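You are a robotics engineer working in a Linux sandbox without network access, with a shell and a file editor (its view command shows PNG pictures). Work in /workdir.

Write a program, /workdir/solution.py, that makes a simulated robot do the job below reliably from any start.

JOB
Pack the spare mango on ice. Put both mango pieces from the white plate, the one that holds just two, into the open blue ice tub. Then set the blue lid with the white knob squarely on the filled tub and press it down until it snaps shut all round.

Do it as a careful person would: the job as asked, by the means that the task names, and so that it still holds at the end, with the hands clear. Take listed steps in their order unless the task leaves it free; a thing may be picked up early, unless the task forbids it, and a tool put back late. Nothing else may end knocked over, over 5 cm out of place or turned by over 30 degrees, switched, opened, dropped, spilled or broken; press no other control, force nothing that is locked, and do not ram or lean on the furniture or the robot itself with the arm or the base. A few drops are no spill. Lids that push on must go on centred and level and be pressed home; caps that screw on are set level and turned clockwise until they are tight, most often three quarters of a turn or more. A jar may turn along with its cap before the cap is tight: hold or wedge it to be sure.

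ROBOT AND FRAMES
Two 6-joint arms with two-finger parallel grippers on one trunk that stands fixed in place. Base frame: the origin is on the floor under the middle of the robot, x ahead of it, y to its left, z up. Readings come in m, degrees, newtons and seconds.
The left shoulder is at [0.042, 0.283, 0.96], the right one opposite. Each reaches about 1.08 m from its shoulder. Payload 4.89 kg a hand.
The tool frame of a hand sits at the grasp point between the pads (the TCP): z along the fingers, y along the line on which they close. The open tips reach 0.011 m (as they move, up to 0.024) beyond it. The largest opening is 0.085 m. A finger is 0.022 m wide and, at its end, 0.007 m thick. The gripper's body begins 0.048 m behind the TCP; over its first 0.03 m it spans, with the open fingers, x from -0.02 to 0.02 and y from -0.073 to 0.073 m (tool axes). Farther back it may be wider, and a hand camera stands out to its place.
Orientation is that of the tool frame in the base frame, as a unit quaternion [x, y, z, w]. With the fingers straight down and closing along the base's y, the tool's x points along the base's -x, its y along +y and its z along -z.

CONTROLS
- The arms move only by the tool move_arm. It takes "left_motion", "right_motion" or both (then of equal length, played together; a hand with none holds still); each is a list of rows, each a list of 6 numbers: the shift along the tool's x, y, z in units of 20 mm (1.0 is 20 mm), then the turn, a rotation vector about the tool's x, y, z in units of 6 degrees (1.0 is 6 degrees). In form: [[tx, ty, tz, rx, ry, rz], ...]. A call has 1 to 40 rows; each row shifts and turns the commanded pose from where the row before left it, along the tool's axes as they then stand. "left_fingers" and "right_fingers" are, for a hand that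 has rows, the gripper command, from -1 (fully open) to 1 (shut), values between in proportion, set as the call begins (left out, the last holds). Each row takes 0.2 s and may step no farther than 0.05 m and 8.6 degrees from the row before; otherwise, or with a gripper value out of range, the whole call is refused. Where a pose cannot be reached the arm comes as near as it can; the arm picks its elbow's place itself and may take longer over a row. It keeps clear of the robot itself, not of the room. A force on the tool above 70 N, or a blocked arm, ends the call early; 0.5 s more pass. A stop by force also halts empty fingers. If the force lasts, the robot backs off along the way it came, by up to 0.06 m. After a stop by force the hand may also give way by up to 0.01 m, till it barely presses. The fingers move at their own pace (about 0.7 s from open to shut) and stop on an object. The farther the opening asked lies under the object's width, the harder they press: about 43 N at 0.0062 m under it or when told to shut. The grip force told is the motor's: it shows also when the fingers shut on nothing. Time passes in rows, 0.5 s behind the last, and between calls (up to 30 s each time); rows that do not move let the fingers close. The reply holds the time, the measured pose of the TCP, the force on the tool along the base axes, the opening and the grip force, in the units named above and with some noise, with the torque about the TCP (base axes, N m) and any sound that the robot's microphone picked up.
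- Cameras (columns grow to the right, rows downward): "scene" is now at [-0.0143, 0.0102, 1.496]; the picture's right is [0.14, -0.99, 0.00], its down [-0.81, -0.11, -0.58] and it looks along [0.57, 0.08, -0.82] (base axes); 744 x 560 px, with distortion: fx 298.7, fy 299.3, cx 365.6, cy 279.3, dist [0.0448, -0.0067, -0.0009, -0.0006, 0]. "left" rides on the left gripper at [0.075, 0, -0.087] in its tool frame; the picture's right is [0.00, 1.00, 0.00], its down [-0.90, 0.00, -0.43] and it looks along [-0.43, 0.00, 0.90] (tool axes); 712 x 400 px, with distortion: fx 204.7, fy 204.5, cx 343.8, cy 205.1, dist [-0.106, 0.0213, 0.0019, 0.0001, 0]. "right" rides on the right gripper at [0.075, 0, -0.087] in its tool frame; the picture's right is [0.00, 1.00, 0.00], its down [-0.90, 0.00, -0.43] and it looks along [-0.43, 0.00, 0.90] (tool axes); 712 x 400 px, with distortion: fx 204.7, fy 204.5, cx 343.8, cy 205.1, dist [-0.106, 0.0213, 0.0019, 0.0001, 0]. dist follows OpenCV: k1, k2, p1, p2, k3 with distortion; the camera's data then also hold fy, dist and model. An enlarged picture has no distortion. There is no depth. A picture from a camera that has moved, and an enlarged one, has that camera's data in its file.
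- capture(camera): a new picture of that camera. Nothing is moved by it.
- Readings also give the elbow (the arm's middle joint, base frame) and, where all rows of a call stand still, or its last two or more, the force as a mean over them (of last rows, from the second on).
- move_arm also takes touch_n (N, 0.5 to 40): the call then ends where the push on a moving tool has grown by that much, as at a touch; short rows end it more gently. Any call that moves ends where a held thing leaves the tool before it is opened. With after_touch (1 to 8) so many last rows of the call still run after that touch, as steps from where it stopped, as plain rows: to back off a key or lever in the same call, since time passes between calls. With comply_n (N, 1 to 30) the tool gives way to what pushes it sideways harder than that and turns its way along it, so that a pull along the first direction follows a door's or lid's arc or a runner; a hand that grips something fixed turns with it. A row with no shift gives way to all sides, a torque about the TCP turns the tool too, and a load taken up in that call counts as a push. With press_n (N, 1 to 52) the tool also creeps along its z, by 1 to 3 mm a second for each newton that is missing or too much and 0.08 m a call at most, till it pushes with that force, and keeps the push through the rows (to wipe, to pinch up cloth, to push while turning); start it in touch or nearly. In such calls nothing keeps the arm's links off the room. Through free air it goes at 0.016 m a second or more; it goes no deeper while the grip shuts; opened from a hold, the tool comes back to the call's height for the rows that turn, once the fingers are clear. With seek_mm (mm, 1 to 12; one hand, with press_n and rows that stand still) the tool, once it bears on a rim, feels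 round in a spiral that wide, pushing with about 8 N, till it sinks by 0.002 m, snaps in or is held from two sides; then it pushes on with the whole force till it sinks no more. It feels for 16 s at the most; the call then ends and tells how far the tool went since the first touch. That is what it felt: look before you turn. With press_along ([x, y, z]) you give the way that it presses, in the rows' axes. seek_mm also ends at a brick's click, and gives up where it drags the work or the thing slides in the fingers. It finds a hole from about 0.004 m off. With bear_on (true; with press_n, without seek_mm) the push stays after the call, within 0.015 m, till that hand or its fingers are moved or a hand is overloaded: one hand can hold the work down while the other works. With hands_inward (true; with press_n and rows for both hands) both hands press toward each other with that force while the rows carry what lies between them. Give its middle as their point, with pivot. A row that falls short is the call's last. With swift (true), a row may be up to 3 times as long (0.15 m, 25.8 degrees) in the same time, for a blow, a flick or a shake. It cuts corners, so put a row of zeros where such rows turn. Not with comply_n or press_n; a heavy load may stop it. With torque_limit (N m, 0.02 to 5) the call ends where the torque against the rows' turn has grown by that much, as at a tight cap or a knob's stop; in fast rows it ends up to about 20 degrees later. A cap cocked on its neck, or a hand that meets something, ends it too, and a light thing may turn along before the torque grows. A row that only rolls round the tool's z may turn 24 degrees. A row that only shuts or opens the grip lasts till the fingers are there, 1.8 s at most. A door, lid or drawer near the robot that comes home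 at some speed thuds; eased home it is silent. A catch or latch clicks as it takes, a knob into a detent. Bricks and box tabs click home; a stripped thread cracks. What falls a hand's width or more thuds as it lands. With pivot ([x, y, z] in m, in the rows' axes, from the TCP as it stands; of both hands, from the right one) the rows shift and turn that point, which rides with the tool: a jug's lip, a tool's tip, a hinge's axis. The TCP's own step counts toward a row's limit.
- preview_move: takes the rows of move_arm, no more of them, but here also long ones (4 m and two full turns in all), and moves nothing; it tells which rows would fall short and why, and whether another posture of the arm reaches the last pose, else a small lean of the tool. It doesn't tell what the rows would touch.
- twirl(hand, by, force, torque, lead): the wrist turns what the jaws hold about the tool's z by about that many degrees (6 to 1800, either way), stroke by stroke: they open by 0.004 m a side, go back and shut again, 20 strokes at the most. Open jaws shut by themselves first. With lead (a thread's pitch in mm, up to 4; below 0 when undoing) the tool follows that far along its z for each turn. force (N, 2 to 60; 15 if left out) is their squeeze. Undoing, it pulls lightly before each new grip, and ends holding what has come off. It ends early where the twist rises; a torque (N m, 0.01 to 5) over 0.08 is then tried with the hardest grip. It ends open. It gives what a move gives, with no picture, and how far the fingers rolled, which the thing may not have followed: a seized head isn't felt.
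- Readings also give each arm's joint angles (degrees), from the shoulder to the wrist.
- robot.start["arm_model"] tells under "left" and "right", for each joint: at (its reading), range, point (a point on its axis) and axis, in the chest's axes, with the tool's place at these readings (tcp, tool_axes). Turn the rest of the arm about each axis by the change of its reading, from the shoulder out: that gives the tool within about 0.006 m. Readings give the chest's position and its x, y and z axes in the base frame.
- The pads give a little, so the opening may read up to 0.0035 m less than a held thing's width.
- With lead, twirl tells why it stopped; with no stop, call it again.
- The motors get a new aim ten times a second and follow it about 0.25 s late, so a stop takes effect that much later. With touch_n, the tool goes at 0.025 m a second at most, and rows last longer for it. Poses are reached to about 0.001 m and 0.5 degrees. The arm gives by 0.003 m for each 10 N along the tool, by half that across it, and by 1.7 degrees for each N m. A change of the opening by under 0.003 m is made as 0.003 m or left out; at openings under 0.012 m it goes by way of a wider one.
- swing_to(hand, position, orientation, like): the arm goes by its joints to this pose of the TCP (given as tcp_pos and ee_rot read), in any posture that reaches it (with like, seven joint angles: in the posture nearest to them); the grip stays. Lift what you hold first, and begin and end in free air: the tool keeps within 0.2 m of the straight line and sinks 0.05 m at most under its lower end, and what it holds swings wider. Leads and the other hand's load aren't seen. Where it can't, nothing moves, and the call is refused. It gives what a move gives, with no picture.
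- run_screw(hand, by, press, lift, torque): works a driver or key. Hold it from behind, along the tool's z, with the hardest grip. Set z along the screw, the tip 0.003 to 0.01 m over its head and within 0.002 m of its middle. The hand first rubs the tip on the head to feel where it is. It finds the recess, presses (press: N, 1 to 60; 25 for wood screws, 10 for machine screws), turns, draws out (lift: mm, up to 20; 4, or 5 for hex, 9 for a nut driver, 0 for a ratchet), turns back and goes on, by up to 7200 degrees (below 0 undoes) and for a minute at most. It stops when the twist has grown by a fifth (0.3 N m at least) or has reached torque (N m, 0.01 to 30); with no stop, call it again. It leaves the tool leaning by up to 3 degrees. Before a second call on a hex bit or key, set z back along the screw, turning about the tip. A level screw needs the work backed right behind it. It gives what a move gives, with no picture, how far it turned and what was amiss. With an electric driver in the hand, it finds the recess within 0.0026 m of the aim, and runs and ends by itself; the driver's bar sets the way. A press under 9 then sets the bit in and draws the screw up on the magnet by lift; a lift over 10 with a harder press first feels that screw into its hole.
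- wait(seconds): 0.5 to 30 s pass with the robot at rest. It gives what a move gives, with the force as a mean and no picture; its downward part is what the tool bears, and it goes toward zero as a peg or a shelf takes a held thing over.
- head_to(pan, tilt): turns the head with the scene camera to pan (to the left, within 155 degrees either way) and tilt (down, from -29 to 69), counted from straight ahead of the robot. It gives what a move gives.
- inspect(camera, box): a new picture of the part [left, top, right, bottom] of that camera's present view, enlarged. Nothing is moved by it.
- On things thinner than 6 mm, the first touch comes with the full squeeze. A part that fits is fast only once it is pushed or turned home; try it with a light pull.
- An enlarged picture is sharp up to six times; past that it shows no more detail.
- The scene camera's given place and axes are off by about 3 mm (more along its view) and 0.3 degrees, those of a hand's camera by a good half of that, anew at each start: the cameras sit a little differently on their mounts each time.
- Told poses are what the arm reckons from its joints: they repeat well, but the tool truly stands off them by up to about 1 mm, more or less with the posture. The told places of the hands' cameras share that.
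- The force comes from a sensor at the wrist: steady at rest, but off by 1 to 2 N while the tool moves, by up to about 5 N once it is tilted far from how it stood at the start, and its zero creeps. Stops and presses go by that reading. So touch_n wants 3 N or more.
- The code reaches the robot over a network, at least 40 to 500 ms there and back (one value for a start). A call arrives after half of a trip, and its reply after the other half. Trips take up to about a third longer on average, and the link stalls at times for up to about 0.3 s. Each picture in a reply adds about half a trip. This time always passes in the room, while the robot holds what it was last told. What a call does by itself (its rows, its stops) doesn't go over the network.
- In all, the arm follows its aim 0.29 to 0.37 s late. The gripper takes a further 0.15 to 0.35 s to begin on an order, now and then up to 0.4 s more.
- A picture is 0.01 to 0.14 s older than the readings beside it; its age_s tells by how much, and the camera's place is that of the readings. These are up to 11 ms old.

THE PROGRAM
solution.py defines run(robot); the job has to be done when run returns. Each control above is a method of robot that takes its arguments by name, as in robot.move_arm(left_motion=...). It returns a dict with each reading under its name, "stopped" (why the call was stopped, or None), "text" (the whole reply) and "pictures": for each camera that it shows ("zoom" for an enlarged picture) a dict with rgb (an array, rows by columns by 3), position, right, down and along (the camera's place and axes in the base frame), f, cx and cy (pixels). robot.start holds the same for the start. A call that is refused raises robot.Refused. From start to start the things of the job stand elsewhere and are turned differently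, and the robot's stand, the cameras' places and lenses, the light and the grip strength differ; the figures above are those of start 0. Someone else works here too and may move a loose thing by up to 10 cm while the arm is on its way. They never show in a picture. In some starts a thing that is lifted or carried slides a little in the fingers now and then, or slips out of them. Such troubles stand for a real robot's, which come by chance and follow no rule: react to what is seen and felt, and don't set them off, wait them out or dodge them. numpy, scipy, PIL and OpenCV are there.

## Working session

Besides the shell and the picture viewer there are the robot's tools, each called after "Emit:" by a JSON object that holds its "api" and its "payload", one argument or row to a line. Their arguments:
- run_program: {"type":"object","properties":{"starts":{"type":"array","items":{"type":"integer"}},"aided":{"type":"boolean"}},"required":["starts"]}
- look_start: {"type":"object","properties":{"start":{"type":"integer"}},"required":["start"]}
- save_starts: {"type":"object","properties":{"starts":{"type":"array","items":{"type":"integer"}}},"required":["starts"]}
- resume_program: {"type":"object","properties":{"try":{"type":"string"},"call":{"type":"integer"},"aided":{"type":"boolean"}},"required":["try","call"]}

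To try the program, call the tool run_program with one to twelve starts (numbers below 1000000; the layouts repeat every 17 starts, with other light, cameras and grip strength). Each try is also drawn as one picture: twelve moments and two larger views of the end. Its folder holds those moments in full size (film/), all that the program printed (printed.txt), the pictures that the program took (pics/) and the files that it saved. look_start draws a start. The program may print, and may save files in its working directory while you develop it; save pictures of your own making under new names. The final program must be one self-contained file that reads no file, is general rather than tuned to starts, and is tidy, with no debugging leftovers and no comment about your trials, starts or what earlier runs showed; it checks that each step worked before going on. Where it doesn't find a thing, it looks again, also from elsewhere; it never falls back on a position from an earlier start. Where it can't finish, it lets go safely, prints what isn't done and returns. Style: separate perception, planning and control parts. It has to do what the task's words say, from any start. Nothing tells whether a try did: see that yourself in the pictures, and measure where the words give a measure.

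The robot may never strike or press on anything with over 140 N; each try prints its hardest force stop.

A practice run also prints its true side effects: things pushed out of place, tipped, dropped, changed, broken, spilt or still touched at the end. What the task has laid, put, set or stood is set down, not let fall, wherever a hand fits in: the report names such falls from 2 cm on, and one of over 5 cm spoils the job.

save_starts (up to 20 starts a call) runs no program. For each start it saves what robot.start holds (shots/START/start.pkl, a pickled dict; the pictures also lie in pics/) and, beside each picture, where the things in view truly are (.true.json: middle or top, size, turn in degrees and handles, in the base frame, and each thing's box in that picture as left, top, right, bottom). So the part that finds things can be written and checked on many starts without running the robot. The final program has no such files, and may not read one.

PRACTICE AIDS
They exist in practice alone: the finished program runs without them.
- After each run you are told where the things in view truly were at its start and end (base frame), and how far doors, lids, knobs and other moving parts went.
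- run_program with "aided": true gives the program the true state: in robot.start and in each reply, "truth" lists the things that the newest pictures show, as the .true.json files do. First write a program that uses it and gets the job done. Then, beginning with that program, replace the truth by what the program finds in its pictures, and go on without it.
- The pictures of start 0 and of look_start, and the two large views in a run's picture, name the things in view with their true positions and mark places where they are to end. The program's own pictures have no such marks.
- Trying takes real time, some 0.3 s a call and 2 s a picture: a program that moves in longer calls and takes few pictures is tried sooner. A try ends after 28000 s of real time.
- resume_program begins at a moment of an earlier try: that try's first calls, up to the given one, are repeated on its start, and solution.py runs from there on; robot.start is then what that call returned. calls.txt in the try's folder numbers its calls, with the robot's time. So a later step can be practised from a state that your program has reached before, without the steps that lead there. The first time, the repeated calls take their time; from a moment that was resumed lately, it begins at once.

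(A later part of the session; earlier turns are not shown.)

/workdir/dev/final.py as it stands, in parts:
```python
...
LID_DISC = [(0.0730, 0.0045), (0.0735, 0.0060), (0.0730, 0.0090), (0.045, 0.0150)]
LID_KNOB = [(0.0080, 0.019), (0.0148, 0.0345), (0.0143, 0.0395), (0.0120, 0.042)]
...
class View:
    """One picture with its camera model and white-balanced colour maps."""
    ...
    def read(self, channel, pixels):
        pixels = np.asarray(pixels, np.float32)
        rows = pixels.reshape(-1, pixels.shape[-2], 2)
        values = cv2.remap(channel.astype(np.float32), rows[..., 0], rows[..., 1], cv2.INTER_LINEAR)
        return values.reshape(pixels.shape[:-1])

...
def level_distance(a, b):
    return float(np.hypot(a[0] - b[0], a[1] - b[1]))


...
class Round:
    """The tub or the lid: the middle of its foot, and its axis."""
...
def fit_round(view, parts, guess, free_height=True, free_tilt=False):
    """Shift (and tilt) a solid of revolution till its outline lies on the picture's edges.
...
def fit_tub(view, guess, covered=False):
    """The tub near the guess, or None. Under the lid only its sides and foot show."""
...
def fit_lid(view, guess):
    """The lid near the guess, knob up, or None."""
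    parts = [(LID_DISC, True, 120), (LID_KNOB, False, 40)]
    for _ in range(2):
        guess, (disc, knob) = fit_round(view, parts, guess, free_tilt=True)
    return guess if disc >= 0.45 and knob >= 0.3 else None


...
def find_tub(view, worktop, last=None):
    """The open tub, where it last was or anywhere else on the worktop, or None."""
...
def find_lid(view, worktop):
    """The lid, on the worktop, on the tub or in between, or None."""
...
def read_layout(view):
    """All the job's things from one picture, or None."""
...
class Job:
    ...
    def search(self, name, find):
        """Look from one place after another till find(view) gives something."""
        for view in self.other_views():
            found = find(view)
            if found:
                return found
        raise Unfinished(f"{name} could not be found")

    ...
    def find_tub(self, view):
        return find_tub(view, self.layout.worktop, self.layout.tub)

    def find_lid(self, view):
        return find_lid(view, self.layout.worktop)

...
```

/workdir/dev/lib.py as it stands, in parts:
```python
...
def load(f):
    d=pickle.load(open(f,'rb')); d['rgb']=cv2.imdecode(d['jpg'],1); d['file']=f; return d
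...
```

```bash
cd /workdir && cat dev/lib.py && cat > dev/dbg11.py <<'E'
from lib import *
from final import *
import sys
np.set_printoptions(precision=4, suppress=True)
run=sys.argv[1]
import glob,pickle
tub=None
for f in sorted(glob.glob(f'runs/{run}/pic_*.pkl')):
    d=load(f)
    if d['kind']!='zoom': continue
    v=View(d,d['camera']); tag=d['tag']; side=d['camera']
    if 'measure_tub' in tag:
        t=find_tub(v,0.85); print(d['call'],tag,side,t and t.foot); tub=t or tub
    elif 'measure_lid' in tag:
        p=np.array(d['last'][side+'_tcp_pos'])
        if 'held' in tag: g=Round(p-[0,0,0.045]); l,s=fit_round(v,[(LID_DISC, True, 120), (LID_KNOB, False, 40)],g,free_tilt=True); l=fit_lid(v,l)
        else: l=find_lid(v,0.85)
        print(d['call'],tag,side,l and (l.foot, l.axis, round(l.tilt,2), l.foot-p))
    elif 'tub_from_head' in tag:
        t=fit_tub(v,tub,covered=True); print(d['call'],tag,side,t and t.foot)
E
python3 dev/dbg11.py 016_start8220; python3 dev/dbg11.py 016_start213
```

```text
import sys,glob,pickle,json,time; sys.path.insert(0,'/workdir/dev')
import numpy as np, cv2
def load(f):
    d=pickle.load(open(f,'rb')); d['rgb']=cv2.imdecode(d['jpg'],1); d['file']=f; return d
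def pics(pattern,tag=None):
    for f in sorted(glob.glob(pattern)):
        d=load(f)
        if tag is None or d['tag'] in tag.split(','): yield d
def tr(d,n): return [t for t in d['truth'] if t['name']==n]
def save(path,ims,n,sc=1.0):
    ims=[cv2.resize(i,None,fx=sc,fy=sc,interpolation=cv2.INTER_AREA) for i in ims]
    w=max(i.shape[1] for i in ims); h=max(i.shape[0] for i in ims)
    W=np.zeros((h*((len(ims)+n-1)//n),w*n,3),np.uint8)
    for k,i in enumerate(ims): W[h*(k//n):h*(k//n)+i.shape[0],w*(k%n):w*(k%n)+i.shape[1]]=i
    cv2.imwrite(path,W[...,::-1])
def dots(im,px,col=(255,0,0),r=1):
    for p in np.asarray(px).reshape(-1,2):
        if np.all(np.abs(p)<5000): cv2.circle(im,(int(round(p[0]*16)),int(round(p[1]*16))),r*16,col,-1,cv2.LINE_AA,4)
5 look_into_tub.measure_tub left [ 0.5798 -0.1197  0.8467]
54 look_into_tub.measure_tub left [ 0.5798 -0.1198  0.8466]
93 look_into_tub.measure_tub left [ 0.5799 -0.1192  0.8467]
98 measure_lid right (array([ 0.6107, -0.2973,  0.8551]), array([-0.0046, -0.0043,  1.    ]), 0.36, array([-0.0068,  0.007 , -0.1804]))
107 place_lid.tub_from_head scene [ 0.5874 -0.1247  0.8467]
108 place_lid.measure_tub right [ 0.5799 -0.1183  0.857 ]
111 place_lid.held_lid.measure_lid right (array([ 0.5804, -0.1161,  0.9409]), array([-0.0068, -0.0042,  1.    ]), 0.46, array([ 0.0002,  0.0025, -0.0441]))
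113 place_lid.tub_from_head scene [ 0.5788 -0.1225  0.857 ]
120 measure_lid right (array([ 0.5794, -0.1179,  0.9287]), array([-0.0044, -0.0034,  1.    ]), 0.32, array([-0.0005,  0.0001, -0.1072]))
129 place_lid.tub_from_head scene [ 0.5774 -0.1196  0.857 ]
130 place_lid.measure_tub right [ 0.5791 -0.1156  0.8569]
133 place_lid.held_lid.measure_lid right (array([ 0.5806, -0.1126,  0.9408]), array([-0.0066, -0.0066,  1.    ]), 0.54, array([ 0.0012,  0.0028, -0.0446]))
135 place_lid.tub_from_head scene [ 0.5779 -0.1197  0.8569]
142 measure_lid right (array([ 0.5799, -0.1151,  0.9288]), array([-0.0044, -0.0032,  1.    ]), 0.32, array([ 0.0008,  0.0005, -0.1078]))
151 place_lid.tub_from_head scene [ 0.5763 -0.1162  0.8569]
152 place_lid.measure_tub right [ 0.5793 -0.1122  0.857 ]
155 place_lid.held_lid.measure_lid right (array([ 0.5785, -0.1092,  0.9404]), array([-0.0055, -0.017 ,  0.9998]), 1.03, array([ 0.0001,  0.003 , -0.045 ]))
157 place_lid.tub_from_head scene [ 0.578  -0.1165  0.857 ]
164 measure_lid right (array([ 0.5791, -0.1116,  0.9288]), array([-0.0043, -0.0035,  1.    ]), 0.32, array([-0.0005,  0.0005, -0.1073]))
173 place_lid.tub_from_head scene [ 0.5771 -0.1134  0.857 ]
174 place_lid.measure_tub right [ 0.5786 -0.1093  0.8571]
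177 place_lid.held_lid.measure_lid right (array([ 0.5779, -0.1072,  0.9409]), array([-0.0042, -0.0048,  1.    ]), 0.37, array([ 0.0004,  0.0026, -0.0448]))
179 place_lid.tub_from_head scene [ 0.5774 -0.1135  0.8571]
186 measure_lid right (array([ 0.5788, -0.1084,  0.9286]), array([-0.0043, -0.0038,  1.    ]), 0.33, array([ 0.    ,  0.0006, -0.1078]))
195 place_lid.tub_from_head scene [ 0.575  -0.1103  0.8571]
196 place_lid.measure_tub right [ 0.5782 -0.1067  0.857 ]
200 place_lid.held_lid.measure_lid right (array([ 0.5783, -0.1042,  0.9417]), array([ 0.0039, -0.002 ,  1.    ]), 0.25, array([-0.0005,  0.0025, -0.0438]))
202 place_lid.tub_from_head scene [ 0.577  -0.1108  0.857 ]
209 measure_lid right (array([ 0.5782, -0.1062,  0.9288]), array([-0.0043, -0.0035,  1.    ]), 0.32, array([-0.0003,  0.0006, -0.1076]))
218 place_lid.tub_from_head scene [ 0.576  -0.1084  0.857 ]
219 place_lid.measure_tub right [ 0.5775 -0.1041  0.8568]
222 place_lid.held_lid.measure_lid right (array([ 0.579 , -0.1018,  0.9414]), array([-0.0047, -0.0116,  0.9999]), 0.72, array([ 0.0004,  0.0029, -0.0444]))
224 place_lid.tub_from_head scene [ 0.5765 -0.1086  0.8568]
4 look_into_tub.measure_tub left [ 0.5791 -0.1207  0.8525]
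48 look_into_tub.measure_tub left [ 0.5788 -0.1207  0.8523]
80 look_into_tub.measure_tub left [ 0.5787 -0.1207  0.852 ]
85 measure_lid right (array([ 0.609 , -0.2986,  0.8487]), array([-0.0034, -0.0009,  1.    ]), 0.2, array([-0.0054, -0.0003, -0.1928]))
94 place_lid.tub_from_head scene [ 0.5878 -0.1203  0.852 ]
95 place_lid.measure_tub right [ 0.5792 -0.1193  0.8501]
98 place_lid.held_lid.measure_lid right (array([ 0.5797, -0.1174,  0.9469]), array([-0.0028, -0.0007,  1.    ]), 0.16, array([-0.0001,  0.0016, -0.0442]))
100 place_lid.tub_from_head scene [ 0.5888 -0.122   0.8501]
107 measure_lid right (array([ 0.5785, -0.1195,  0.9224]), array([-0.0029, -0.    ,  1.    ]), 0.17, array([-0.0004, -0.0002, -0.1197]))
```

```bash
cd /workdir && cat dev/rep.py && cat > dev/st1.py <<'E'
from lib import *
from final import *
import re
np.set_printoptions(precision=1, suppress=True)
for run in sorted(glob.glob('runs/01[3-9]_start*')):
    if not glob.glob(run+'/pic_*'): continue
    out={}
    for f in sorted(glob.glob(f'{run}/pic_*.pkl')):
        if not ('zoom' in f or '000_scene' in f): continue
        d=load(f); v=View(d,d['camera']); tag=d['tag']; side=d['camera']
        if '000_scene' in f:
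            L=read_layout(v); out['scene']=L and round((L.worktop-0.85)*1000,1)
        elif 'measure_tub' in tag and side not in out:
            t=find_tub(v,0.85); out[side]=t and round((t.foot[2]-0.85)*1000,1)
        elif 'held_lid' in tag and 'held' not in out:
            p=np.array(d['last'][side+'_tcp_pos']); l=fit_lid(v,Round(p-[0,0,0.045])); out['held']=l and (l.foot-p)*1000
    log=open(run+'/log.txt').read().splitlines()
    z=[round((float(re.search(r'p\[[^,]*,[^,]*, ([^\]]*)\]',l).group(1))-0.877)*1000,1) for l in log if 'pick_piece.feel_down' in l]
    print(run[5:],out,'touch',z)
E
python3 dev/st1.py
```

```text
import sys,glob,re,itertools
for run in sorted(glob.glob('/workdir/runs/%s_start*'%sys.argv[1]),key=lambda r:int(r.split('start')[1])):
    L=open(run+'/log.txt').read().splitlines()
    tags=[l.split()[1] for l in L]
    n=lambda p:sum(bool(re.search(p,l)) for l in L)
    grips=[re.search(r'w([\d.]+) g([\d.]+)',a).groups() for a,b in zip(L,L[1:]) if 'pinch' in a and 'pinch' not in b]
    gmax=max([float(re.search(r' g([\d.]+)',l).group(1)) for l in L if 'pinch' in l]+[0])
    snap=[re.search(r'F\[.*?, ([-\d.]+)\]',l).group(1)+'@'+l.split()[1].split('.')[0] for l in L if 'snap' in l]
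    odd=[l.split()[0]+' '+l[l.index('STOP'):][:75] for l in L if 'STOP' in l and 'feel_down' not in l]
    snd=[l.split()[0]+' '+l[l.index('HEARD'):][:14] for l in L if 'HEARD' in l and 'snap' not in l]
    print(run.split('/')[-1],'calls',len(L)-1,'picks',n('pick_piece.feel_down'),'tests',n('pinch.move'),'aims',n('aim_at_piece capture'),'lidpicks',n('pick_lid.set_opening'),'sidelooks',n('place_lid.measure_tub'),'search',n('search'),'/'.join(g[1] for g in grips),'gmax',gmax,snap,odd or '',snd or '')
013_start7 {'scene': -1.8, 'left': np.float64(-1.4), 'right': np.float64(1.2), 'held': array([  0.2,  -0.3, -44.4])} touch [-0.4, -0.1]
013_start8 {'scene': 3.1, 'left': np.float64(5.0), 'right': np.float64(2.1), 'held': array([ -0.1,   0.8, -45.2])} touch [0.1, 0.4]
014_start10 {'scene': -0.4, 'left': np.float64(0.3), 'right': np.float64(3.4), 'held': array([ -0. ,  -1.4, -43.6])} touch [0.3, 0.8, 0.6, 0.8]
014_start11 {'scene': 7.8, 'left': np.float64(-0.6), 'right': np.float64(-1.3), 'held': array([ -0.7,  -1.8, -45.9])} touch [0.2, 0.5]
014_start12 {'scene': 4.8, 'left': np.float64(1.4), 'right': np.float64(-0.5), 'held': array([ -0.5,  -1.9, -43.4])} touch [0.1, 0.3]
014_start13 {'scene': 0.2, 'left': np.float64(-1.3), 'right': np.float64(2.9), 'held': array([ -0.5,   1.3, -44.2])} touch [0.1, 0.4, 0.4]
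014_start14 {'scene': 2.7, 'left': np.float64(-0.9), 'right': np.float64(-0.2), 'held': array([  0.5,   1.4, -44.1])} touch [0.3, 0.3]
014_start15 {'scene': -4.7, 'left': np.float64(3.5), 'right': np.float64(2.4), 'held': array([  0.9,   2.7, -44. ])} touch [0.1, 0.4]
014_start16 {'scene': -2.9, 'left': np.float64(-0.4), 'right': np.float64(-0.3), 'held': array([ -0. ,   0. , -44.8])} touch [0.2, 0.2]
014_start17 {'scene': 3.4, 'left': np.float64(1.1), 'right': np.float64(1.2), 'held': array([  1. ,  -1.4, -43.7])} touch [0.5, 0.5]
014_start7 {'scene': -1.8, 'left': np.float64(-1.4), 'right': np.float64(1.0), 'held': array([ -0.4,  -0.9, -44.3])} touch [-0.4, -0.4]
014_start9 {'scene': -4.8, 'left': np.float64(1.2), 'right': np.float64(0.9), 'held': array([ -0.1,  -0.9, -45.7])} touch [0.0, 0.4]
015_start101 {'scene': 6.4, 'left': np.float64(-0.8), 'right': np.float64(-1.4), 'held': array([  0.4,  -0.7, -44.5])} touch [0.0, 0.3]
015_start102 {'scene': -1.6, 'left': np.float64(-1.5), 'right': np.float64(2.0), 'held': array([  0. ,   2. , -43.8])} touch [-0.6, -0.3]
015_start103 {'scene': 0.5, 'left': np.float64(2.6), 'right': np.float64(3.2), 'held': array([  0.6,   1. , -44.4])} touch [1.3, 1.4]
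015_start104 {'scene': 1.8, 'left': np.float64(-1.4), 'right': np.float64(2.6), 'held': array([  0.4,  -0.7, -44.4])} touch [0.2, 0.3]
015_start105 {'scene': 0.9, 'left': np.float64(-1.8), 'right': np.float64(2.6), 'held': array([ -0.2,  -1.3, -44.3])} touch [0.1, 0.4]
015_start106 {'scene': 8.3, 'left': np.float64(-0.7), 'right': np.float64(3.1), 'held': array([  0.8,  -1.6, -45.5])} touch [0.2, 0.3]
015_start107 {'scene': 6.3, 'left': np.float64(1.1), 'right': np.float64(-1.8), 'held': array([  1.6,  -0.5, -44. ])} touch [0.1, 0.3]
015_start108 {'scene': 4.7, 'left': np.float64(0.7), 'right': np.float64(2.4), 'held': array([  1. ,  -1.4, -44.1])} touch [-0.4, -0.2]
015_start109 {'scene': -1.7, 'left': np.float64(-2.0), 'right': np.float64(0.3), 'held': array([  0.3,  -5.1, -44.2])} touch [0.3, 0.5]
015_start110 {'scene': 13.4, 'left': np.float64(0.5), 'right': np.float64(0.2), 'held': array([ -0.4,  -1.1, -45.8])} touch [-0.1, 0.3]
015_start111 {'scene': 6.8, 'left': np.float64(-1.3), 'right': np.float64(0.2), 'held': array([  0. ,  -1.2, -43.9])} touch [0.7, 0.9]
015_start112 {'scene': 4.3, 'left': np.float64(2.0), 'right': np.float64(4.7), 'held': array([  0.4,  -0.7, -46.2])} touch [0.0, 0.3]
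016_start10222 {'scene': 3.7, 'left': np.float64(1.8), 'right': np.float64(-1.7), 'held': array([ -0.1,   0. , -45.3])} touch [0.4, 0.4]
016_start11223 {'scene': 3.7, 'left': np.float64(2.2), 'right': np.float64(-0.4), 'held': array([  0.5,  -0.4, -45.2])} touch [-0.2, 0.0]
016_start1214 {'scene': -4.1, 'left': np.float64(5.2), 'right': np.float64(1.1), 'held': array([ -0.7,   4.6, -49.1])} touch [0.4, 0.7]
016_start12224 {'scene': 7.5, 'left': np.float64(0.8), 'right': np.float64(-2.3), 'held': array([ -0.6,  -0.6, -45.1])} touch [0.0, 0.2]
016_start213 {'scene': 6.1, 'left': np.float64(2.5), 'right': np.float64(0.1), 'held': array([ -0.1,   1.6, -44.2])} touch [0.2, 0.5]
016_start3215 {'scene': 3.4, 'left': np.float64(-0.1), 'right': np.float64(-0.3), 'held': array([ -0.1,   0.1, -45. ])} touch [0.0, 0.2]
016_start4216 {'scene': 3.2, 'left': np.float64(-1.6), 'right': np.float64(4.2), 'held': array([ -0.3,  -0.2, -45.2])} touch [0.2, 0.5]
016_start5217 {'scene': -0.7, 'left': np.float64(-4.7), 'right': np.float64(1.0), 'held': array([ -0.2,   5. , -49.9])} touch [0.5, 0.7]
016_start6218 {'scene': 4.9, 'left': np.float64(1.0), 'right': np.float64(2.9), 'held': array([  0.7,   0.4, -44.6])} touch [0.2, 0.3]
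016_start7219 {'scene': 1.5, 'left': np.float64(2.1), 'right': np.float64(4.6), 'held': array([  0.6,  -1. , -44.4])} touch [0.1, 0.3]
016_start8220 {'scene': 2.2, 'left': np.float64(-3.3), 'right': np.float64(7.0), 'held': array([  0.2,   2.5, -44.1])} touch [0.2, 0.5]
016_start9221 {'scene': -0.2, 'left': np.float64(-1.4), 'right': np.float64(1.8), 'held': array([  0.9,  -0.5, -45.4])} touch [0.0, 0.2]
```

```bash
cd /workdir && python3 dev/rep.py 016; for r in 016_start1214 016_start5217 015_start109; do python3 dev/dbg11.py $r; grep -E 'pick_lid|place_lid|press' runs/$r/log.txt | grep -v -E 'capture|inspect' | cut -c1-150; done
```

```text
016_start213 calls 120 picks 2 tests 2 aims 4 lidpicks 1 sidelooks 1 search 0 1.2/1.0 gmax 1.5 ['39.2@press_lid']  
016_start1214 calls 126 picks 2 tests 2 aims 4 lidpicks 1 sidelooks 1 search 0 1.0/1.2 gmax 1.5 ['27.7@press_lid']  
016_start3215 calls 121 picks 2 tests 2 aims 4 lidpicks 1 sidelooks 1 search 0 0.8/1.1 gmax 1.1 ['28.1@press_lid']  
016_start4216 calls 124 picks 2 tests 2 aims 4 lidpicks 1 sidelooks 1 search 0 1.5/0.9 gmax 1.6 ['39.3@press_lid']  
016_start5217 calls 124 picks 2 tests 2 aims 4 lidpicks 1 sidelooks 1 search 0 1.4/1.0 gmax 1.4 ['27.5@press_lid']  
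016_start6218 calls 126 picks 2 tests 2 aims 4 lidpicks 1 sidelooks 1 search 0 1.8/0.6 gmax 1.8 ['17.4@press_lid']  
016_start7219 calls 129 picks 2 tests 4 aims 4 lidpicks 1 sidelooks 1 search 0 1.2/1.3 gmax 1.3 ['29.1@press_lid']  
016_start8220 calls 230 picks 2 tests 4 aims 4 lidpicks 6 sidelooks 6 search 0 0.6/0.9 gmax 2.3 []  
016_start9221 calls 127 picks 2 tests 4 aims 4 lidpicks 1 sidelooks 1 search 0 0.9/0.9 gmax 1.4 ['28.5@press_lid']  
016_start10222 calls 124 picks 2 tests 4 aims 4 lidpicks 1 sidelooks 1 search 0 1.6/1.1 gmax 1.8 ['27.9@press_lid']  
016_start11223 calls 127 picks 2 tests 4 aims 4 lidpicks 1 sidelooks 1 search 0 2.1/1.3 gmax 2.1 ['29.5@press_lid']  
016_start12224 calls 123 picks 2 tests 2 aims 4 lidpicks 1 sidelooks 1 search 0 0.7/0.9 gmax 1.8 ['29.2@press_lid']  
4 look_into_tub.measure_tub left [ 0.576  -0.0439  0.8552]
46 look_into_tub.measure_tub left [ 0.576  -0.0439  0.8552]
87 look_into_tub.measure_tub left [ 0.5761 -0.0439  0.8555]
92 measure_lid right (array([ 0.6097, -0.2487,  0.85  ]), array([-0.0005,  0.0009,  1.    ]), 0.06, array([ 0.0007,  0.0032, -0.1945]))
101 place_lid.tub_from_head scene [ 0.5624 -0.0426  0.8555]
102 place_lid.measure_tub right [ 0.576  -0.0418  0.8511]
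105 place_lid.held_lid.measure_lid right (array([ 0.5751, -0.0374,  0.9447]), array([-0.001 , -0.0951,  0.9955]), 5.46, array([-0.0007,  0.0046, -0.0491]))
107 place_lid.tub_from_head scene [ 0.5661 -0.0425  0.8511]
114 measure_lid right (array([ 0.5761, -0.0417,  0.9238]), array([0.0028, 0.0001, 1.    ]), 0.16, array([-0.0003, -0.0004, -0.1221]))
#93 pick_lid.reach_knob.move r t142.7 p[0.6091, -0.2488, 0.9279] F[0.3, 0.3, 0.8] w60.5 g0.1 ask60.00
#95 pick_lid.move r t145.4 p[0.6099, -0.2491, 0.8948] F[0.2, 0.3, 0.5] w60.0 g0.1
#96 pick_lid.set_opening r t146.9 p[0.6105, -0.2492, 0.8949] F[0.1, 0.4, 0.6] w29.1 g22.8 ask0.00
#97 place_lid.carry_lid.move r t149.1 p[0.6106, -0.2492, 0.9943] F[0.4, -0.2, -0.4] w29.1 g22.4
#98 place_lid.carry_lid.move r t150.8 p[0.5757, -0.1938, 0.9936] F[0.4, 0.4, -0.5] w29.1 g23.1
#103 place_lid.carry_lid.move r t154.6 p[0.5758, -0.042, 0.9938] F[-0.3, -0.3, -0.4] w29.1 g22.5
#108 place_lid.carry_lid.move r t156.3 p[0.5768, -0.0418, 0.9866] F[-0.2, 0.6, 0.1] w29.1 g22.7
#109 place_lid.feel_down.move r t158.9 p[0.5768, -0.0416, 0.9734] F[0.6, 0.5, 1.1] w29.1 g22.6 STOP stopped in row 10 (right hand): the force on the t
#110 place_lid.let_go.set_opening r t160.2 p[0.5768, -0.0416, 0.9734] F[0.3, -0.1, 0.3] w37.6 g0.0 ask37.10
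#117 press_lid.reach_knob.move r t166.0 p[0.5761, -0.0419, 1.0015] F[0.1, 0.0, 0.1] w0.0 g18.8 ask0.00
#119 press_lid.feel_down.move r t168.5 p[0.5762, -0.0417, 0.9897] F[-0.3, 0.1, 1.3] w0.0 g12.9 STOP stopped in row 9 (right hand): the force on the to
#120 press_lid.press r t169.8 p[0.5764, -0.0416, 0.9895] F[-0.8, 0.0, 8.7] w0.0 g12.5
#121 press_lid.press r t171.2 p[0.5766, -0.0412, 0.9893] F[-0.4, -1.2, 19.1] w0.0 g13.1
#122 press_lid.press r t172.5 p[0.5764, -0.0415, 0.9883] F[-1.1, -0.8, 27.7] w0.0 g12.4 HEARD snap
5 look_into_tub.measure_tub left [ 0.5753 -0.0506  0.8453]
47 look_into_tub.measure_tub left [ 0.5753 -0.0505  0.8452]
85 look_into_tub.measure_tub left [ 0.5752 -0.051   0.845 ]
90 measure_lid right (array([ 0.6089, -0.2488,  0.8501]), array([-0.0044,  0.0016,  1.    ]), 0.27, array([-0.0062,  0.0116, -0.1841]))
99 place_lid.tub_from_head scene [ 0.5847 -0.0596  0.845 ]
100 place_lid.measure_tub right [ 0.5755 -0.0491  0.851 ]
103 place_lid.held_lid.measure_lid right (array([ 0.5763, -0.0443,  0.9338]), array([-0.0052, -0.1224,  0.9925]), 7.03, array([-0.0002,  0.005 , -0.0499]))
105 place_lid.tub_from_head scene [ 0.5793 -0.0587  0.851 ]
112 measure_lid right (array([ 0.5757, -0.0491,  0.9239]), array([-0.0043,  0.0022,  1.    ]), 0.28, array([-0.0001, -0.    , -0.1116]))
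#91 pick_lid.reach_knob.move r t134.5 p[0.6079, -0.2489, 0.9281] F[-0.8, -0.1, 0.0] w60.4 g0.1 ask60.00
#93 pick_lid.move r t137.2 p[0.6091, -0.2488, 0.895] F[-0.1, -1.4, -0.1] w60.0 g0.2
#94 pick_lid.set_opening r t139.3 p[0.6091, -0.2488, 0.895] F[0.0, -1.0, -0.1] w29.3 g20.0 ask0.00
#95 place_lid.carry_lid.move r t141.1 p[0.6086, -0.2494, 0.9838] F[-0.6, -0.6, -0.8] w29.3 g19.4
#96 place_lid.carry_lid.move r t142.6 p[0.5748, -0.2012, 0.9835] F[-0.5, -0.8, -1.2] w29.3 g19.9
#101 place_lid.carry_lid.move r t146.2 p[0.5765, -0.0493, 0.9837] F[0.1, -0.2, -1.4] w29.3 g19.9
#106 place_lid.carry_lid.move r t148.0 p[0.5764, -0.0484, 0.9872] F[-0.3, -0.3, -1.9] w29.3 g19.4
#107 place_lid.feel_down.move r t150.3 p[0.5761, -0.0482, 0.9748] F[0.0, -0.9, -0.4] w29.3 g20.0 STOP stopped in row 9 (right hand): the force on the 
#108 place_lid.let_go.set_opening r t151.6 p[0.5761, -0.0481, 0.9748] F[-0.2, -0.6, -0.8] w37.6 g0.0 ask37.30
#115 press_lid.reach_knob.move r t156.7 p[0.5752, -0.049, 1.0011] F[-0.6, -0.3, -0.5] w0.0 g14.6 ask0.00
#117 press_lid.feel_down.move r t159.4 p[0.5752, -0.0488, 0.989] F[-0.4, -0.8, 0.8] w0.0 g9.8 STOP stopped in row 9 (right hand): the force on the too
#118 press_lid.press r t160.7 p[0.5754, -0.0486, 0.9889] F[-0.8, -1.4, 8.5] w0.0 g10.0
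#119 press_lid.press r t161.9 p[0.5757, -0.0488, 0.9887] F[-2.1, -0.6, 18.9] w0.0 g9.9
#120 press_lid.press r t163.2 p[0.5751, -0.0488, 0.9875] F[-4.0, -3.2, 27.5] w0.0 g10.2 HEARD snap
4 look_into_tub.measure_tub left [ 0.5777 -0.0446  0.848 ]
50 look_into_tub.measure_tub left [ 0.5775 -0.0446  0.848 ]
88 look_into_tub.measure_tub left [ 0.5778 -0.0448  0.8478]
93 measure_lid right (array([ 0.6088, -0.2511,  0.8491]), array([-0.0019,  0.0001,  1.    ]), 0.11, array([-0.0115,  0.0066, -0.1866]))
102 place_lid.tub_from_head scene [ 0.5805 -0.0495  0.8478]
103 place_lid.measure_tub right [ 0.5761 -0.0447  0.8503]
106 place_lid.held_lid.measure_lid right (array([ 0.5763, -0.0493,  0.9423]), array([-0.0017,  0.1087,  0.9941]), 6.24, array([ 0.0003, -0.0051, -0.0442]))
108 place_lid.tub_from_head scene [ 0.579  -0.0495  0.8503]
115 measure_lid right (array([ 0.5766, -0.0448,  0.9228]), array([-0.0011,  0.0002,  1.    ]), 0.06, array([ 0.0006, -0.0004, -0.1154]))
#94 pick_lid.reach_knob.move r t157.4 p[0.6087, -0.2517, 0.9275] F[0.4, -0.2, 0.0] w60.4 g0.1 ask60.00
#96 pick_lid.move r t160.4 p[0.6093, -0.2512, 0.8943] F[0.5, 0.2, 0.1] w60.0 g0.0
#97 pick_lid.set_opening r t161.8 p[0.6093, -0.2512, 0.8944] F[0.3, 0.2, 0.0] w29.3 g26.7 ask0.00
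#98 place_lid.carry_lid.move r t164.1 p[0.6086, -0.2512, 0.9868] F[-0.1, 0.2, -1.1] w29.3 g26.8
#99 place_lid.carry_lid.move r t166.2 p[0.5779, -0.1943, 0.9864] F[0.1, -0.5, -0.7] w29.3 g27.1
#104 place_lid.carry_lid.move r t170.5 p[0.576, -0.0442, 0.9865] F[0.2, -0.3, -0.9] w28.9 g26.7
#109 place_lid.carry_lid.move r t173.0 p[0.5761, -0.0449, 0.981] F[0.5, 0.1, -1.2] w28.9 g26.7
#110 place_lid.feel_down.move r t175.6 p[0.5764, -0.0447, 0.9676] F[0.4, 0.3, -0.2] w28.9 g26.3 STOP stopped in row 9 (right hand): the force on the t
#111 place_lid.let_go.set_opening r t177.0 p[0.5764, -0.0447, 0.9676] F[0.0, 0.2, -0.1] w37.2 g0.1 ask36.90
#118 press_lid.reach_knob.move r t183.0 p[0.5764, -0.0445, 1.0009] F[0.4, 0.2, -0.1] w0.0 g21.4 ask0.00
#120 press_lid.feel_down.move r t185.7 p[0.5761, -0.0444, 0.9895] F[0.6, 0.1, 1.2] w0.0 g17.7 STOP stopped in row 8 (right hand): the force on the too
#121 press_lid.press r t187.2 p[0.5764, -0.0442, 0.9893] F[-0.1, -0.6, 8.6] w0.0 g16.9
#122 press_lid.press r t188.7 p[0.5766, -0.0439, 0.9892] F[-1.9, -1.3, 19.1] w0.0 g17.3
#123 press_lid.press r t190.1 p[0.5764, -0.0441, 0.988] F[-4.5, -0.7, 27.6] w0.0 g17.5 HEARD snap
```

```bash
cd /workdir && cat > dev/st2.py <<'E'
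from lib import *
from final import *
import re
np.set_printoptions(precision=0, suppress=True)
for run in sorted(glob.glob('runs/%s_start*'%sys.argv[1])):
    if not glob.glob(run+'/pic_*'): continue
    d=load(run+'/pic_000_scene.pkl'); L=read_layout(View(d,'scene'))
    log=open(run+'/log.txt').read().splitlines()
    P=lambda key:[np.array(eval(re.search(r'p(\[[^\]]*\])',l).group(1))) for l in log if key in l]
    pc=[round(min(level_distance(p,q.centre) for q in L.loose)*1000) for p in P('pick_piece.feel_down')]
    ld=[round(level_distance(p,L.lid.foot)*1000) for p in P('pick_lid.set_opening')][:1]
    tb=[round(level_distance(p,L.tub.foot)*1000) for p in P('place_lid.feel_down')][:1]
    print(run[5:],pc,ld,tb)
E
python3 dev/st2.py '01[3-9]'
```

```text
013_start7 [2, 3] [4] []
013_start8 [6, 4] [9] [6]
014_start10 [4, 6, 4, 3] [5] [6]
014_start11 [3, 3] [7] [3]
014_start12 [3, 1] [6] [3]
014_start13 [8, 5, 4] [13] [8]
014_start14 [4, 3] [3] [3]
014_start15 [14, 12] [16] [13]
014_start16 [1, 2] [3] [3]
014_start17 [10, 6] [11] [8]
014_start7 [2, 4] [4] [4]
014_start9 [6, 6] [7] [7]
015_start101 [2, 5] [2] [0]
015_start102 [10, 7] [9] [12]
015_start103 [4, 2] [7] [5]
015_start104 [3, 1] [4] [4]
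015_start105 [4, 2] [3] [2]
015_start106 [2, 6] [3] [3]
015_start107 [8, 5] [12] [11]
015_start108 [5, 5] [6] [7]
015_start109 [9, 6] [13] [8]
015_start110 [9, 6] [8] [6]
015_start111 [7, 3] [9] [7]
015_start112 [6, 3] [11] [10]
016_start10222 [5, 3] [11] [7]
016_start11223 [9, 7] [13] [9]
016_start1214 [5, 10] [3] [4]
016_start12224 [8, 6] [9] [5]
016_start213 [6, 4] [5] [7]
016_start3215 [5, 2] [9] [7]
016_start4216 [10, 8] [16] [12]
016_start5217 [12, 11] [13] [12]
016_start6218 [5, 5] [8] [3]
016_start7219 [4, 7] [2] [2]
016_start8220 [5, 3] [10] [6]
016_start9221 [9, 6] [12] [10]
```

```bash
cd /workdir && cat > dev/pin.py <<'E'
import sys,glob,re
for run in sorted(glob.glob('/workdir/runs/%s'%sys.argv[1])):
    L=open(run+'/log.txt').read().splitlines()
    cur=[];k=0
    for l in L+['x x']:
        if 'pinch' in l:
            w,g=re.search(r'w([\d.]+) g([\d.]+)',l).groups(); a=re.search(r'ask([\d.]+)',l)
            cur.append((float(a.group(1)) if a else None,float(w),float(g),'STOP' in l))
        elif cur:
            s=''; prev=None
            for i,(a,w,g,st) in enumerate(cur):
                if a is None: s+=' ^%.1f%s'%(g,'!'*st); continue
                if prev is not None and a>prev+2.5:
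                    s+='!'*st; prev=a; continue
                prev=a
                if g>0.3 or st or w-a>0.5 or s: s+=' %.2f/%+.1f/%.1f%s'%(a,w-a,g,'!'*st)
            g=re.search(r' g([\d.]+)',l)
            print(run.split('/')[-1][9:],'first %.1f n%d:'%(cur[0][0],len(cur)),s,'=>',g and g.group(1)); cur=[]
E
python3 dev/pin.py '01[4-6]_start*'
```

```text
10 first 32.5 n17:  28.47/+0.3/1.2 => 0.8
10 first 30.9 n13:  28.45/+0.1/0.5 28.20/+0.3/0.8 => 0.1
10 first 30.9 n11:  30.88/+0.5/0.1 30.38/+0.0/0.1 29.88/+0.5/0.1 29.38/-0.3/0.0 28.88/+0.2/0.0 28.38/+0.1/1.0 => 0.1
10 first 30.9 n15:  30.88/+0.5/0.0 30.38/+0.0/0.1 29.88/+0.5/0.1 29.38/-0.3/0.0 28.88/+0.2/0.1 28.38/+0.1/0.1 27.88/+0.6/0.0 27.38/+0.8/1.2 => 1.4
11 first 32.4 n17:  28.36/+0.5/0.8 => 0.6
11 first 30.9 n13:  30.38/+0.5/0.0 29.88/+0.0/0.2 29.38/+0.5/0.0 28.88/+0.0/0.0 28.38/+0.5/0.1 27.88/+0.7/0.9 => 0.8
12 first 32.4 n15:  31.85/+0.6/0.0 31.35/-0.1/0.1 30.85/+0.4/0.1 30.35/+0.0/0.0 29.85/+0.5/0.1 29.35/+0.1/0.1 28.85/-0.1/0.8 => 0.9
12 first 30.9 n15:  27.90/+0.6/0.1 27.40/+0.5/1.0 => 0.9
13 first 32.4 n17:  29.44/+0.2/0.6 29.19/+0.0/0.0 28.69/+0.2/0.9 => 1.1
13 first 30.9 n13:  28.40/+0.2/0.5 28.15/+0.5/0.9 => 0.0
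13 first 30.9 n15:  27.87/+0.7/0.1 27.37/+0.5/1.3 => 1.0
14 first 32.5 n17:  31.96/+0.5/0.1 31.46/-0.3/0.0 30.96/+0.2/0.1 30.46/-0.1/0.0 29.96/+0.4/0.0 29.46/+0.1/0.2 28.96/+0.6/0.0 28.46/+0.4/1.0 => 1.1
14 first 30.9 n15:  29.87/+0.5/0.1 29.37/-0.3/0.0 28.87/+0.2/0.1 28.37/-0.1/0.1 27.87/+0.4/0.0 27.37/+0.2/0.8 => 1.7
15 first 32.4 n17:  28.40/+0.4/1.7 => 1.3
15 first 30.9 n15:  29.85/+0.5/0.1 29.35/-0.2/0.0 28.85/+0.2/0.1 28.35/+0.0/0.6 28.10/+0.7/0.3 27.60/+0.5/1.1 => 1.3
16 first 32.5 n17:  28.54/+0.2/1.1 => 0.4
16 first 31.0 n15:  27.51/-0.0/1.7 => 1.6
17 first 32.4 n21:  28.44/+0.4/0.6 28.19/+0.6/0.1 27.69/+0.6/1.3 => 1.2
17 first 30.7 n11:  30.67/+0.6/0.0 30.17/-0.3/0.1 29.67/+0.2/0.0 29.17/+0.0/0.6 28.92/+0.3/0.0 28.42/+0.4/1.1 => 1.0
7 first 32.5 n17:  28.97/+0.5/0.6 28.72/+0.6/1.4 => 1.5
7 first 30.9 n15:  29.88/+0.5/0.0 29.38/-0.1/0.0 28.88/+0.4/0.0 28.38/-0.1/0.0 27.88/+0.4/0.0 27.38/+0.7/1.6 => 1.0
9 first 32.5 n17:  28.54/+0.4/0.8 => 0.9
9 first 30.9 n11:  28.43/-0.1/0.8 => 0.9
101 first 32.4 n18:  28.42/+0.4/0.9 ^0.6 => 0.5
101 first 30.9 n18:  28.40/+0.1/0.8 ^0.2 ^0.4 28.15/+0.4/0.2 27.65/+0.6/1.5 ^1.2 => 1.3
102 first 32.5 n22:  28.45/+0.4/0.6 28.20/+0.6/0.7 27.95/+0.4/0.9 ^1.5 => 1.3
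102 first 30.8 n18:  28.34/+0.1/0.5 28.09/+0.3/0.4 27.84/+0.6/0.0 27.34/+0.7/1.1 ^0.6 => 1.4
103 first 32.4 n28:  31.89/+0.5/0.0 31.39/-0.3/0.0 30.89/+0.2/0.1 30.39/+0.0/0.0 29.89/+0.5/0.1 29.39/-0.2/0.0 28.89/+0.3/0.0 28.39/+0.4/1.0 ^0.3 ^1.3 28.14/+0.7/0.0 27.64/+0.5/0.6! 27.39/+1.0/2.8 27.79/+0.6/1.4 ^1.6 => 1.2
103 first 30.8 n16:  29.83/+0.6/0.1 29.33/-0.1/0.1 28.83/+0.4/0.1 28.33/+0.1/0.0 27.83/+0.6/0.5 27.58/+0.5/1.4 ^1.8 => 0.5
104 first 32.6 n20:  28.08/+0.2/1.0 ^1.6 => 1.3
104 first 31.0 n18:  27.51/+0.6/0.5 27.26/+0.8/1.5 ^1.4 => 1.9
105 first 32.4 n18:  31.88/+0.5/0.0 31.38/-0.2/0.0 30.88/+0.3/0.0 30.38/+0.0/0.0 29.88/+0.5/0.1 29.38/-0.1/0.0 28.88/+0.4/0.1 28.38/+0.5/1.0 ^0.6 => 0.7
105 first 30.9 n16:  27.90/+0.6/0.3 27.40/+0.7/1.2 ^0.8 => 1.2
106 first 32.4 n22:  28.44/+0.4/0.7 28.19/+0.6/0.4 27.94/+0.5/1.3 ^1.9 => 1.9
106 first 30.9 n16:  27.87/+0.5/0.0 27.37/+0.7/1.2 ^1.4 => 1.3
107 first 32.6 n18:  28.65/+0.1/1.0 ^0.8 => 0.9
107 first 30.9 n20:  28.42/-0.1/0.5 28.17/+0.1/0.9 ^0.3 ^0.0 27.92/+0.4/0.6 27.67/+0.3/1.1 ^1.8 => 1.5
108 first 32.4 n20:  29.92/+0.6/0.0 29.42/-0.2/0.1 28.92/+0.3/0.1 28.42/+0.5/0.3 27.92/+0.5/1.5 ^1.2 => 1.3
108 first 30.6 n14:  28.13/+0.8/0.1 27.63/+0.8/1.1 ^0.8 => 0.6
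109 first 32.6 n24:  28.63/+0.3/1.1 ^0.3 ^0.8 28.38/+0.5/0.2 27.88/+0.6/1.2 ^1.0 => 0.8
109 first 31.0 n16:  27.96/+0.5/0.1 27.46/+0.6/0.8 ^1.6 => 1.2
110 first 32.4 n28:  28.43/+0.4/0.5 28.18/+0.6/0.3 27.68/+3.8/0.0! 28.08/+0.0/0.1 27.58/+0.5/0.0 27.08/+0.0/1.1 ^0.8 => 1.1
110 first 30.9 n16:  29.86/+0.5/0.1 29.36/-0.2/0.0 28.86/+0.3/0.1 28.36/-0.1/0.5 28.11/+0.2/0.1 27.61/+0.5/1.2 ^0.7 => 0.9
111 first 32.3 n20:  31.78/+0.6/0.1 31.28/-0.1/0.0 30.78/+0.4/0.1 30.28/+0.1/0.1 29.78/+0.6/0.1 29.28/-0.1/0.0 28.78/+0.4/0.0 28.28/+0.5/0.3 27.78/+0.6/1.2 ^1.6 => 1.7
111 first 30.9 n16:  29.88/+0.5/0.0 29.38/-0.2/0.0 28.88/+0.3/0.0 28.38/+0.0/0.2 27.88/+0.5/0.0 27.38/+0.6/1.5 ^0.9 => 1.0
112 first 32.5 n20:  31.98/+0.5/0.1 31.48/-0.2/0.1 30.98/+0.3/0.0 30.48/-0.1/0.1 29.98/+0.4/0.0 29.48/+0.1/0.8 ^0.0 ^0.0 29.23/+0.1/0.1 28.73/-0.0/0.8 ^0.9 => 0.4
112 first 30.8 n16:  29.84/+0.6/0.0 29.34/-0.0/0.0 28.84/+0.5/0.1 28.34/+0.1/0.4 28.09/+0.3/0.1 27.59/+0.5/1.1 ^0.6 => 1.8
10222 first 32.2 n22:  28.72/+0.2/1.0 ^0.2 ^0.6 28.47/+0.4/0.3 27.97/+0.5/1.8 ^1.6 => 1.6
10222 first 30.8 n14:  29.80/+0.6/0.0 29.30/+0.0/0.1 28.80/+0.5/0.0 28.30/+0.2/0.2 27.80/+0.3/1.7 ^1.1 => 1.2
11223 first 32.3 n24:  31.84/+0.6/0.0 31.34/-0.1/0.0 30.84/+0.4/0.0 30.34/+0.1/0.0 29.84/+0.6/0.1 29.34/-0.0/0.0 28.84/+0.5/0.0 28.34/+0.5/0.6 28.09/+0.7/1.0 ^0.4 ^0.5 27.84/+0.5/1.3 ^2.1 => 0.9
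11223 first 30.9 n16:  29.88/+0.5/0.0 29.38/-0.1/0.2 28.88/+0.4/0.0 28.38/-0.1/0.1 27.88/+0.4/0.0 27.38/+0.7/1.2 ^1.3 => 0.8
1214 first 32.3 n20:  31.79/+0.5/0.1 31.29/-0.1/0.0 30.79/-0.4/0.1 30.29/+0.1/0.0 29.79/-0.7/0.1 29.29/-0.2/0.1 28.79/+0.0/0.1 28.29/+0.5/0.3 27.79/+0.7/1.2 ^1.0 => 1.6
1214 first 30.8 n18:  29.80/+0.6/0.0 29.30/-0.2/0.1 28.80/+0.3/0.2 28.30/+0.2/0.7 28.05/+0.4/0.0 27.55/+0.4/0.7 27.30/+0.2/1.5 ^1.2 => 1.6
12224 first 32.6 n18:  28.57/+0.2/1.3 ^0.7 => 0.3
12224 first 31.0 n16:  27.51/+0.5/1.8 ^0.9 => 1.0
213 first 32.4 n22:  29.42/+0.1/0.4 29.17/+0.3/0.0 28.67/+0.1/0.6 28.42/+0.8/0.4 28.17/+0.6/1.5 ^1.2 => 0.6
213 first 30.8 n10:  28.77/+0.0/0.8 ^1.0 => 0.8
3215 first 32.6 n18:  29.12/+0.6/0.1 28.62/+0.5/0.8 ^0.8 => 0.5
3215 first 31.0 n16:  27.53/+0.4/1.1 ^1.1 => 1.7
4216 first 32.2 n20:  28.69/+0.2/0.6 28.44/+0.5/0.3 27.94/+0.4/1.1 ^1.5 => 1.8
4216 first 30.8 n16:  27.33/+0.8/1.6 ^0.9 => 1.6
5217 first 32.5 n20:  28.00/+0.3/1.0 ^1.4 => 1.1
5217 first 30.9 n16:  29.88/+0.5/0.1 29.38/-0.1/0.0 28.88/+0.4/0.1 28.38/-0.1/0.3 27.88/+0.4/0.0 27.38/+0.7/0.9 ^1.0 => 0.6
6218 first 32.4 n22:  31.94/+0.6/0.2 31.44/-0.3/0.1 30.94/+0.2/0.0 30.44/+0.1/0.1 29.94/+0.6/0.1 29.44/-0.3/0.1 28.94/+0.2/0.2 28.44/+0.4/0.5 28.19/+0.6/0.4 27.94/+0.4/1.6 ^1.8 => 1.8
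6218 first 30.9 n18:  29.94/+0.6/0.1 29.44/-0.3/0.1 28.94/+0.2/0.0 28.44/-0.1/0.1 27.94/+0.4/0.0 27.44/+0.6/0.7 27.19/+0.8/0.8 ^0.6 => 1.4
7219 first 32.6 n24:  32.08/+0.5/0.1 31.58/-0.5/0.1 31.08/+0.0/0.1 30.58/-0.3/0.1 30.08/+0.2/0.0 29.58/-0.4/0.1 29.08/+0.1/0.0 28.58/+0.3/0.5 28.33/+0.6/1.0 ^0.4 ^0.3 28.08/+0.4/1.2 ^1.2 => 1.8
7219 first 30.9 n16:  28.43/+0.1/0.7 28.18/+0.3/0.0 27.68/+0.4/1.0 ^1.3 => 1.0
8220 first 32.4 n26:  31.89/+0.6/0.0 31.39/-0.2/0.0 30.89/+0.3/0.1 30.39/+0.1/0.1 29.89/+0.6/0.0 29.39/+0.1/0.2 28.89/+0.6/0.2 28.39/+0.9/0.5 28.14/+0.7/2.3 28.54/+0.3/1.2 ^0.4 ^0.6 28.29/+0.5/1.2 ^0.6 => 0.5
8220 first 30.9 n16:  29.95/+0.6/0.1 29.45/-0.1/0.0 28.95/+0.4/0.1 28.45/+0.1/0.1 27.95/+0.6/0.1 27.45/+0.6/1.5 ^0.9 => 0.9
9221 first 32.6 n24:  31.06/+0.6/0.2 30.56/-0.2/0.0 30.06/+0.3/0.2 29.56/+0.1/0.1 29.06/+0.6/0.1 28.56/+0.4/0.8 ^0.3 ^0.4 28.31/+0.7/0.4 28.06/+0.6/1.2 ^0.9 => 0.8
9221 first 30.9 n14:  27.91/+0.2/1.4 ^0.9 => 0.5
```

```bash
cd /workdir && grep -n -B6 -A10 'pinch.*STOP' runs/015_start110/log.txt | cut -c1-200; echo; grep -n -B8 -A8 'pinch.*STOP' runs/015_start103/log.txt | cut -c1-200; grep -n -i 'left the\|leaves' runs/015_start1{03,10}/calls.txt | cut -c1-400 | head
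```

```text
32-#31 pick_piece.pinch.set_opening l t44.0 p[0.6064, 0.1527, 0.8829] F[0.9, 0.3, 0.1] w29.2 g0.0 ask28.93
33-#32 pick_piece.pinch.set_opening l t45.6 p[0.6064, 0.1527, 0.8829] F[0.9, 0.2, 0.1] w32.4 g0.0 ask32.43
34-#33 pick_piece.pinch.set_opening l t47.2 p[0.6064, 0.1527, 0.8829] F[0.7, 0.1, 0.3] w28.8 g0.5 ask28.43
35-#34 pick_piece.pinch.set_opening l t48.8 p[0.6064, 0.1527, 0.8829] F[1.0, 0.1, 0.3] w32.9 g0.0 ask32.18
36-#35 pick_piece.pinch.set_opening l t49.9 p[0.6064, 0.1527, 0.8829] F[1.3, 0.1, 0.2] w28.8 g0.3 ask28.18
37-#36 pick_piece.pinch.set_opening l t51.5 p[0.6064, 0.1527, 0.8829] F[0.9, 0.1, 0.3] w32.0 g0.1 ask31.68
38:#37 pick_piece.pinch.set_opening l t53.7 p[0.6064, 0.1527, 0.8831] F[1.1, 0.3, 0.4] w31.5 g0.0 ask27.68 STOP stopped in row 1 (left hand): the held thing left the tool; the comman
39-#38 pick_piece.pinch.set_opening l t54.8 p[0.6064, 0.1527, 0.8831] F[1.1, 0.1, 0.1] w32.0 g0.1 ask32.08
40-#39 pick_piece.pinch.set_opening l t56.4 p[0.6064, 0.1527, 0.8831] F[0.9, 0.3, 0.3] w28.1 g0.1 ask28.08
41-#40 pick_piece.pinch.set_opening l t58.0 p[0.6064, 0.1527, 0.8831] F[1.0, 0.1, 0.2] w32.0 g0.0 ask31.58
42-#41 pick_piece.pinch.set_opening l t59.2 p[0.6064, 0.1527, 0.8831] F[1.2, 0.2, -0.1] w28.1 g0.0 ask27.58
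43-#42 pick_piece.pinch.set_opening l t60.8 p[0.6064, 0.1527, 0.8831] F[1.1, 0.0, 0.1] w30.8 g0.1 ask31.08
44-#43 pick_piece.pinch.set_opening l t62.4 p[0.6064, 0.1527, 0.8831] F[1.1, 0.0, 0.3] w27.1 g1.1 ask27.08
45-#44 pick_piece.pinch.move l t63.5 p[0.6062, 0.1529, 0.8909] F[-0.4, 0.2, -0.3] w27.1 g0.8
46-#45 pick_piece.carry_piece.move l t65.5 p[0.6057, 0.1527, 0.971] F[-0.3, -0.2, 0.0] w27.1 g1.1
47-#46 pick_piece.carry_piece.piece_in_jaws capture left
48-#47 place_piece.carry_piece.move l t69.7 p[0.5225, -0.0617, 0.9717] F[0.4, 0.8, 0.5] w27.1 g0.4

31-#30 pick_piece.pinch.set_opening l t51.7 p[0.657, 0.1053, 0.8845] F[-0.4, 0.0, -1.1] w29.2 g0.0 ask28.89
32-#31 pick_piece.pinch.set_opening l t53.7 p[0.657, 0.1053, 0.8845] F[-0.7, 0.1, -1.1] w32.4 g0.0 ask32.39
33-#32 pick_piece.pinch.set_opening l t55.6 p[0.657, 0.1053, 0.8845] F[-0.2, 0.0, -1.1] w28.8 g1.0 ask28.39
34-#33 pick_piece.pinch.move l t57.2 p[0.6568, 0.1053, 0.8916] F[-0.3, 0.0, -1.2] w28.8 g0.3
35-#34 pick_piece.pinch.move l t58.7 p[0.6571, 0.1052, 0.8859] F[0.5, -0.1, -0.7] w28.8 g1.3
36-#35 pick_piece.pinch.set_opening l t60.5 p[0.6571, 0.1052, 0.8859] F[0.3, 0.4, -0.6] w32.4 g0.1 ask32.14
37-#36 pick_piece.pinch.set_opening l t62.0 p[0.6571, 0.1052, 0.8859] F[0.5, 0.2, -0.6] w28.8 g0.0 ask28.14
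38-#37 pick_piece.pinch.set_opening l t63.9 p[0.6571, 0.1052, 0.8859] F[0.3, -0.1, -0.6] w31.7 g0.0 ask31.64
39:#38 pick_piece.pinch.set_opening l t66.1 p[0.6571, 0.1052, 0.8857] F[-0.4, -0.3, -0.4] w28.1 g0.6 ask27.64 STOP stopped in row 1 (left hand): the held thing left the tool; the comman
40-#39 pick_piece.pinch.set_opening l t68.0 p[0.6572, 0.1052, 0.8859] F[-0.4, -0.6, -0.2] w31.1 g0.0 ask31.39
41-#40 pick_piece.pinch.set_opening l t69.8 p[0.6572, 0.1052, 0.8859] F[-0.1, -0.6, 0.0] w28.4 g2.8 ask27.39
42-#41 pick_piece.pinch.set_opening l t71.8 p[0.6572, 0.1051, 0.8859] F[-0.3, -0.6, -0.3] w32.0 g0.1 ask31.79
43-#42 pick_piece.pinch.set_opening l t73.5 p[0.6572, 0.1052, 0.886] F[-0.2, -0.3, -0.1] w28.4 g1.4 ask27.79
44-#43 pick_piece.pinch.move l t75.0 p[0.6571, 0.1053, 0.8921] F[0.0, 0.4, -0.7] w28.4 g1.6
45-#44 pick_piece.carry_piece.move l t77.1 p[0.6569, 0.1051, 0.9737] F[-0.1, -0.2, -0.8] w28.4 g1.2
46-#45 pick_piece.carry_piece.piece_in_jaws capture left
47-#46 place_piece.carry_piece.move l t82.6 p[0.5921, -0.0731, 0.9731] F[-0.4, 0.1, -0.7] w28.4 g1.2
```

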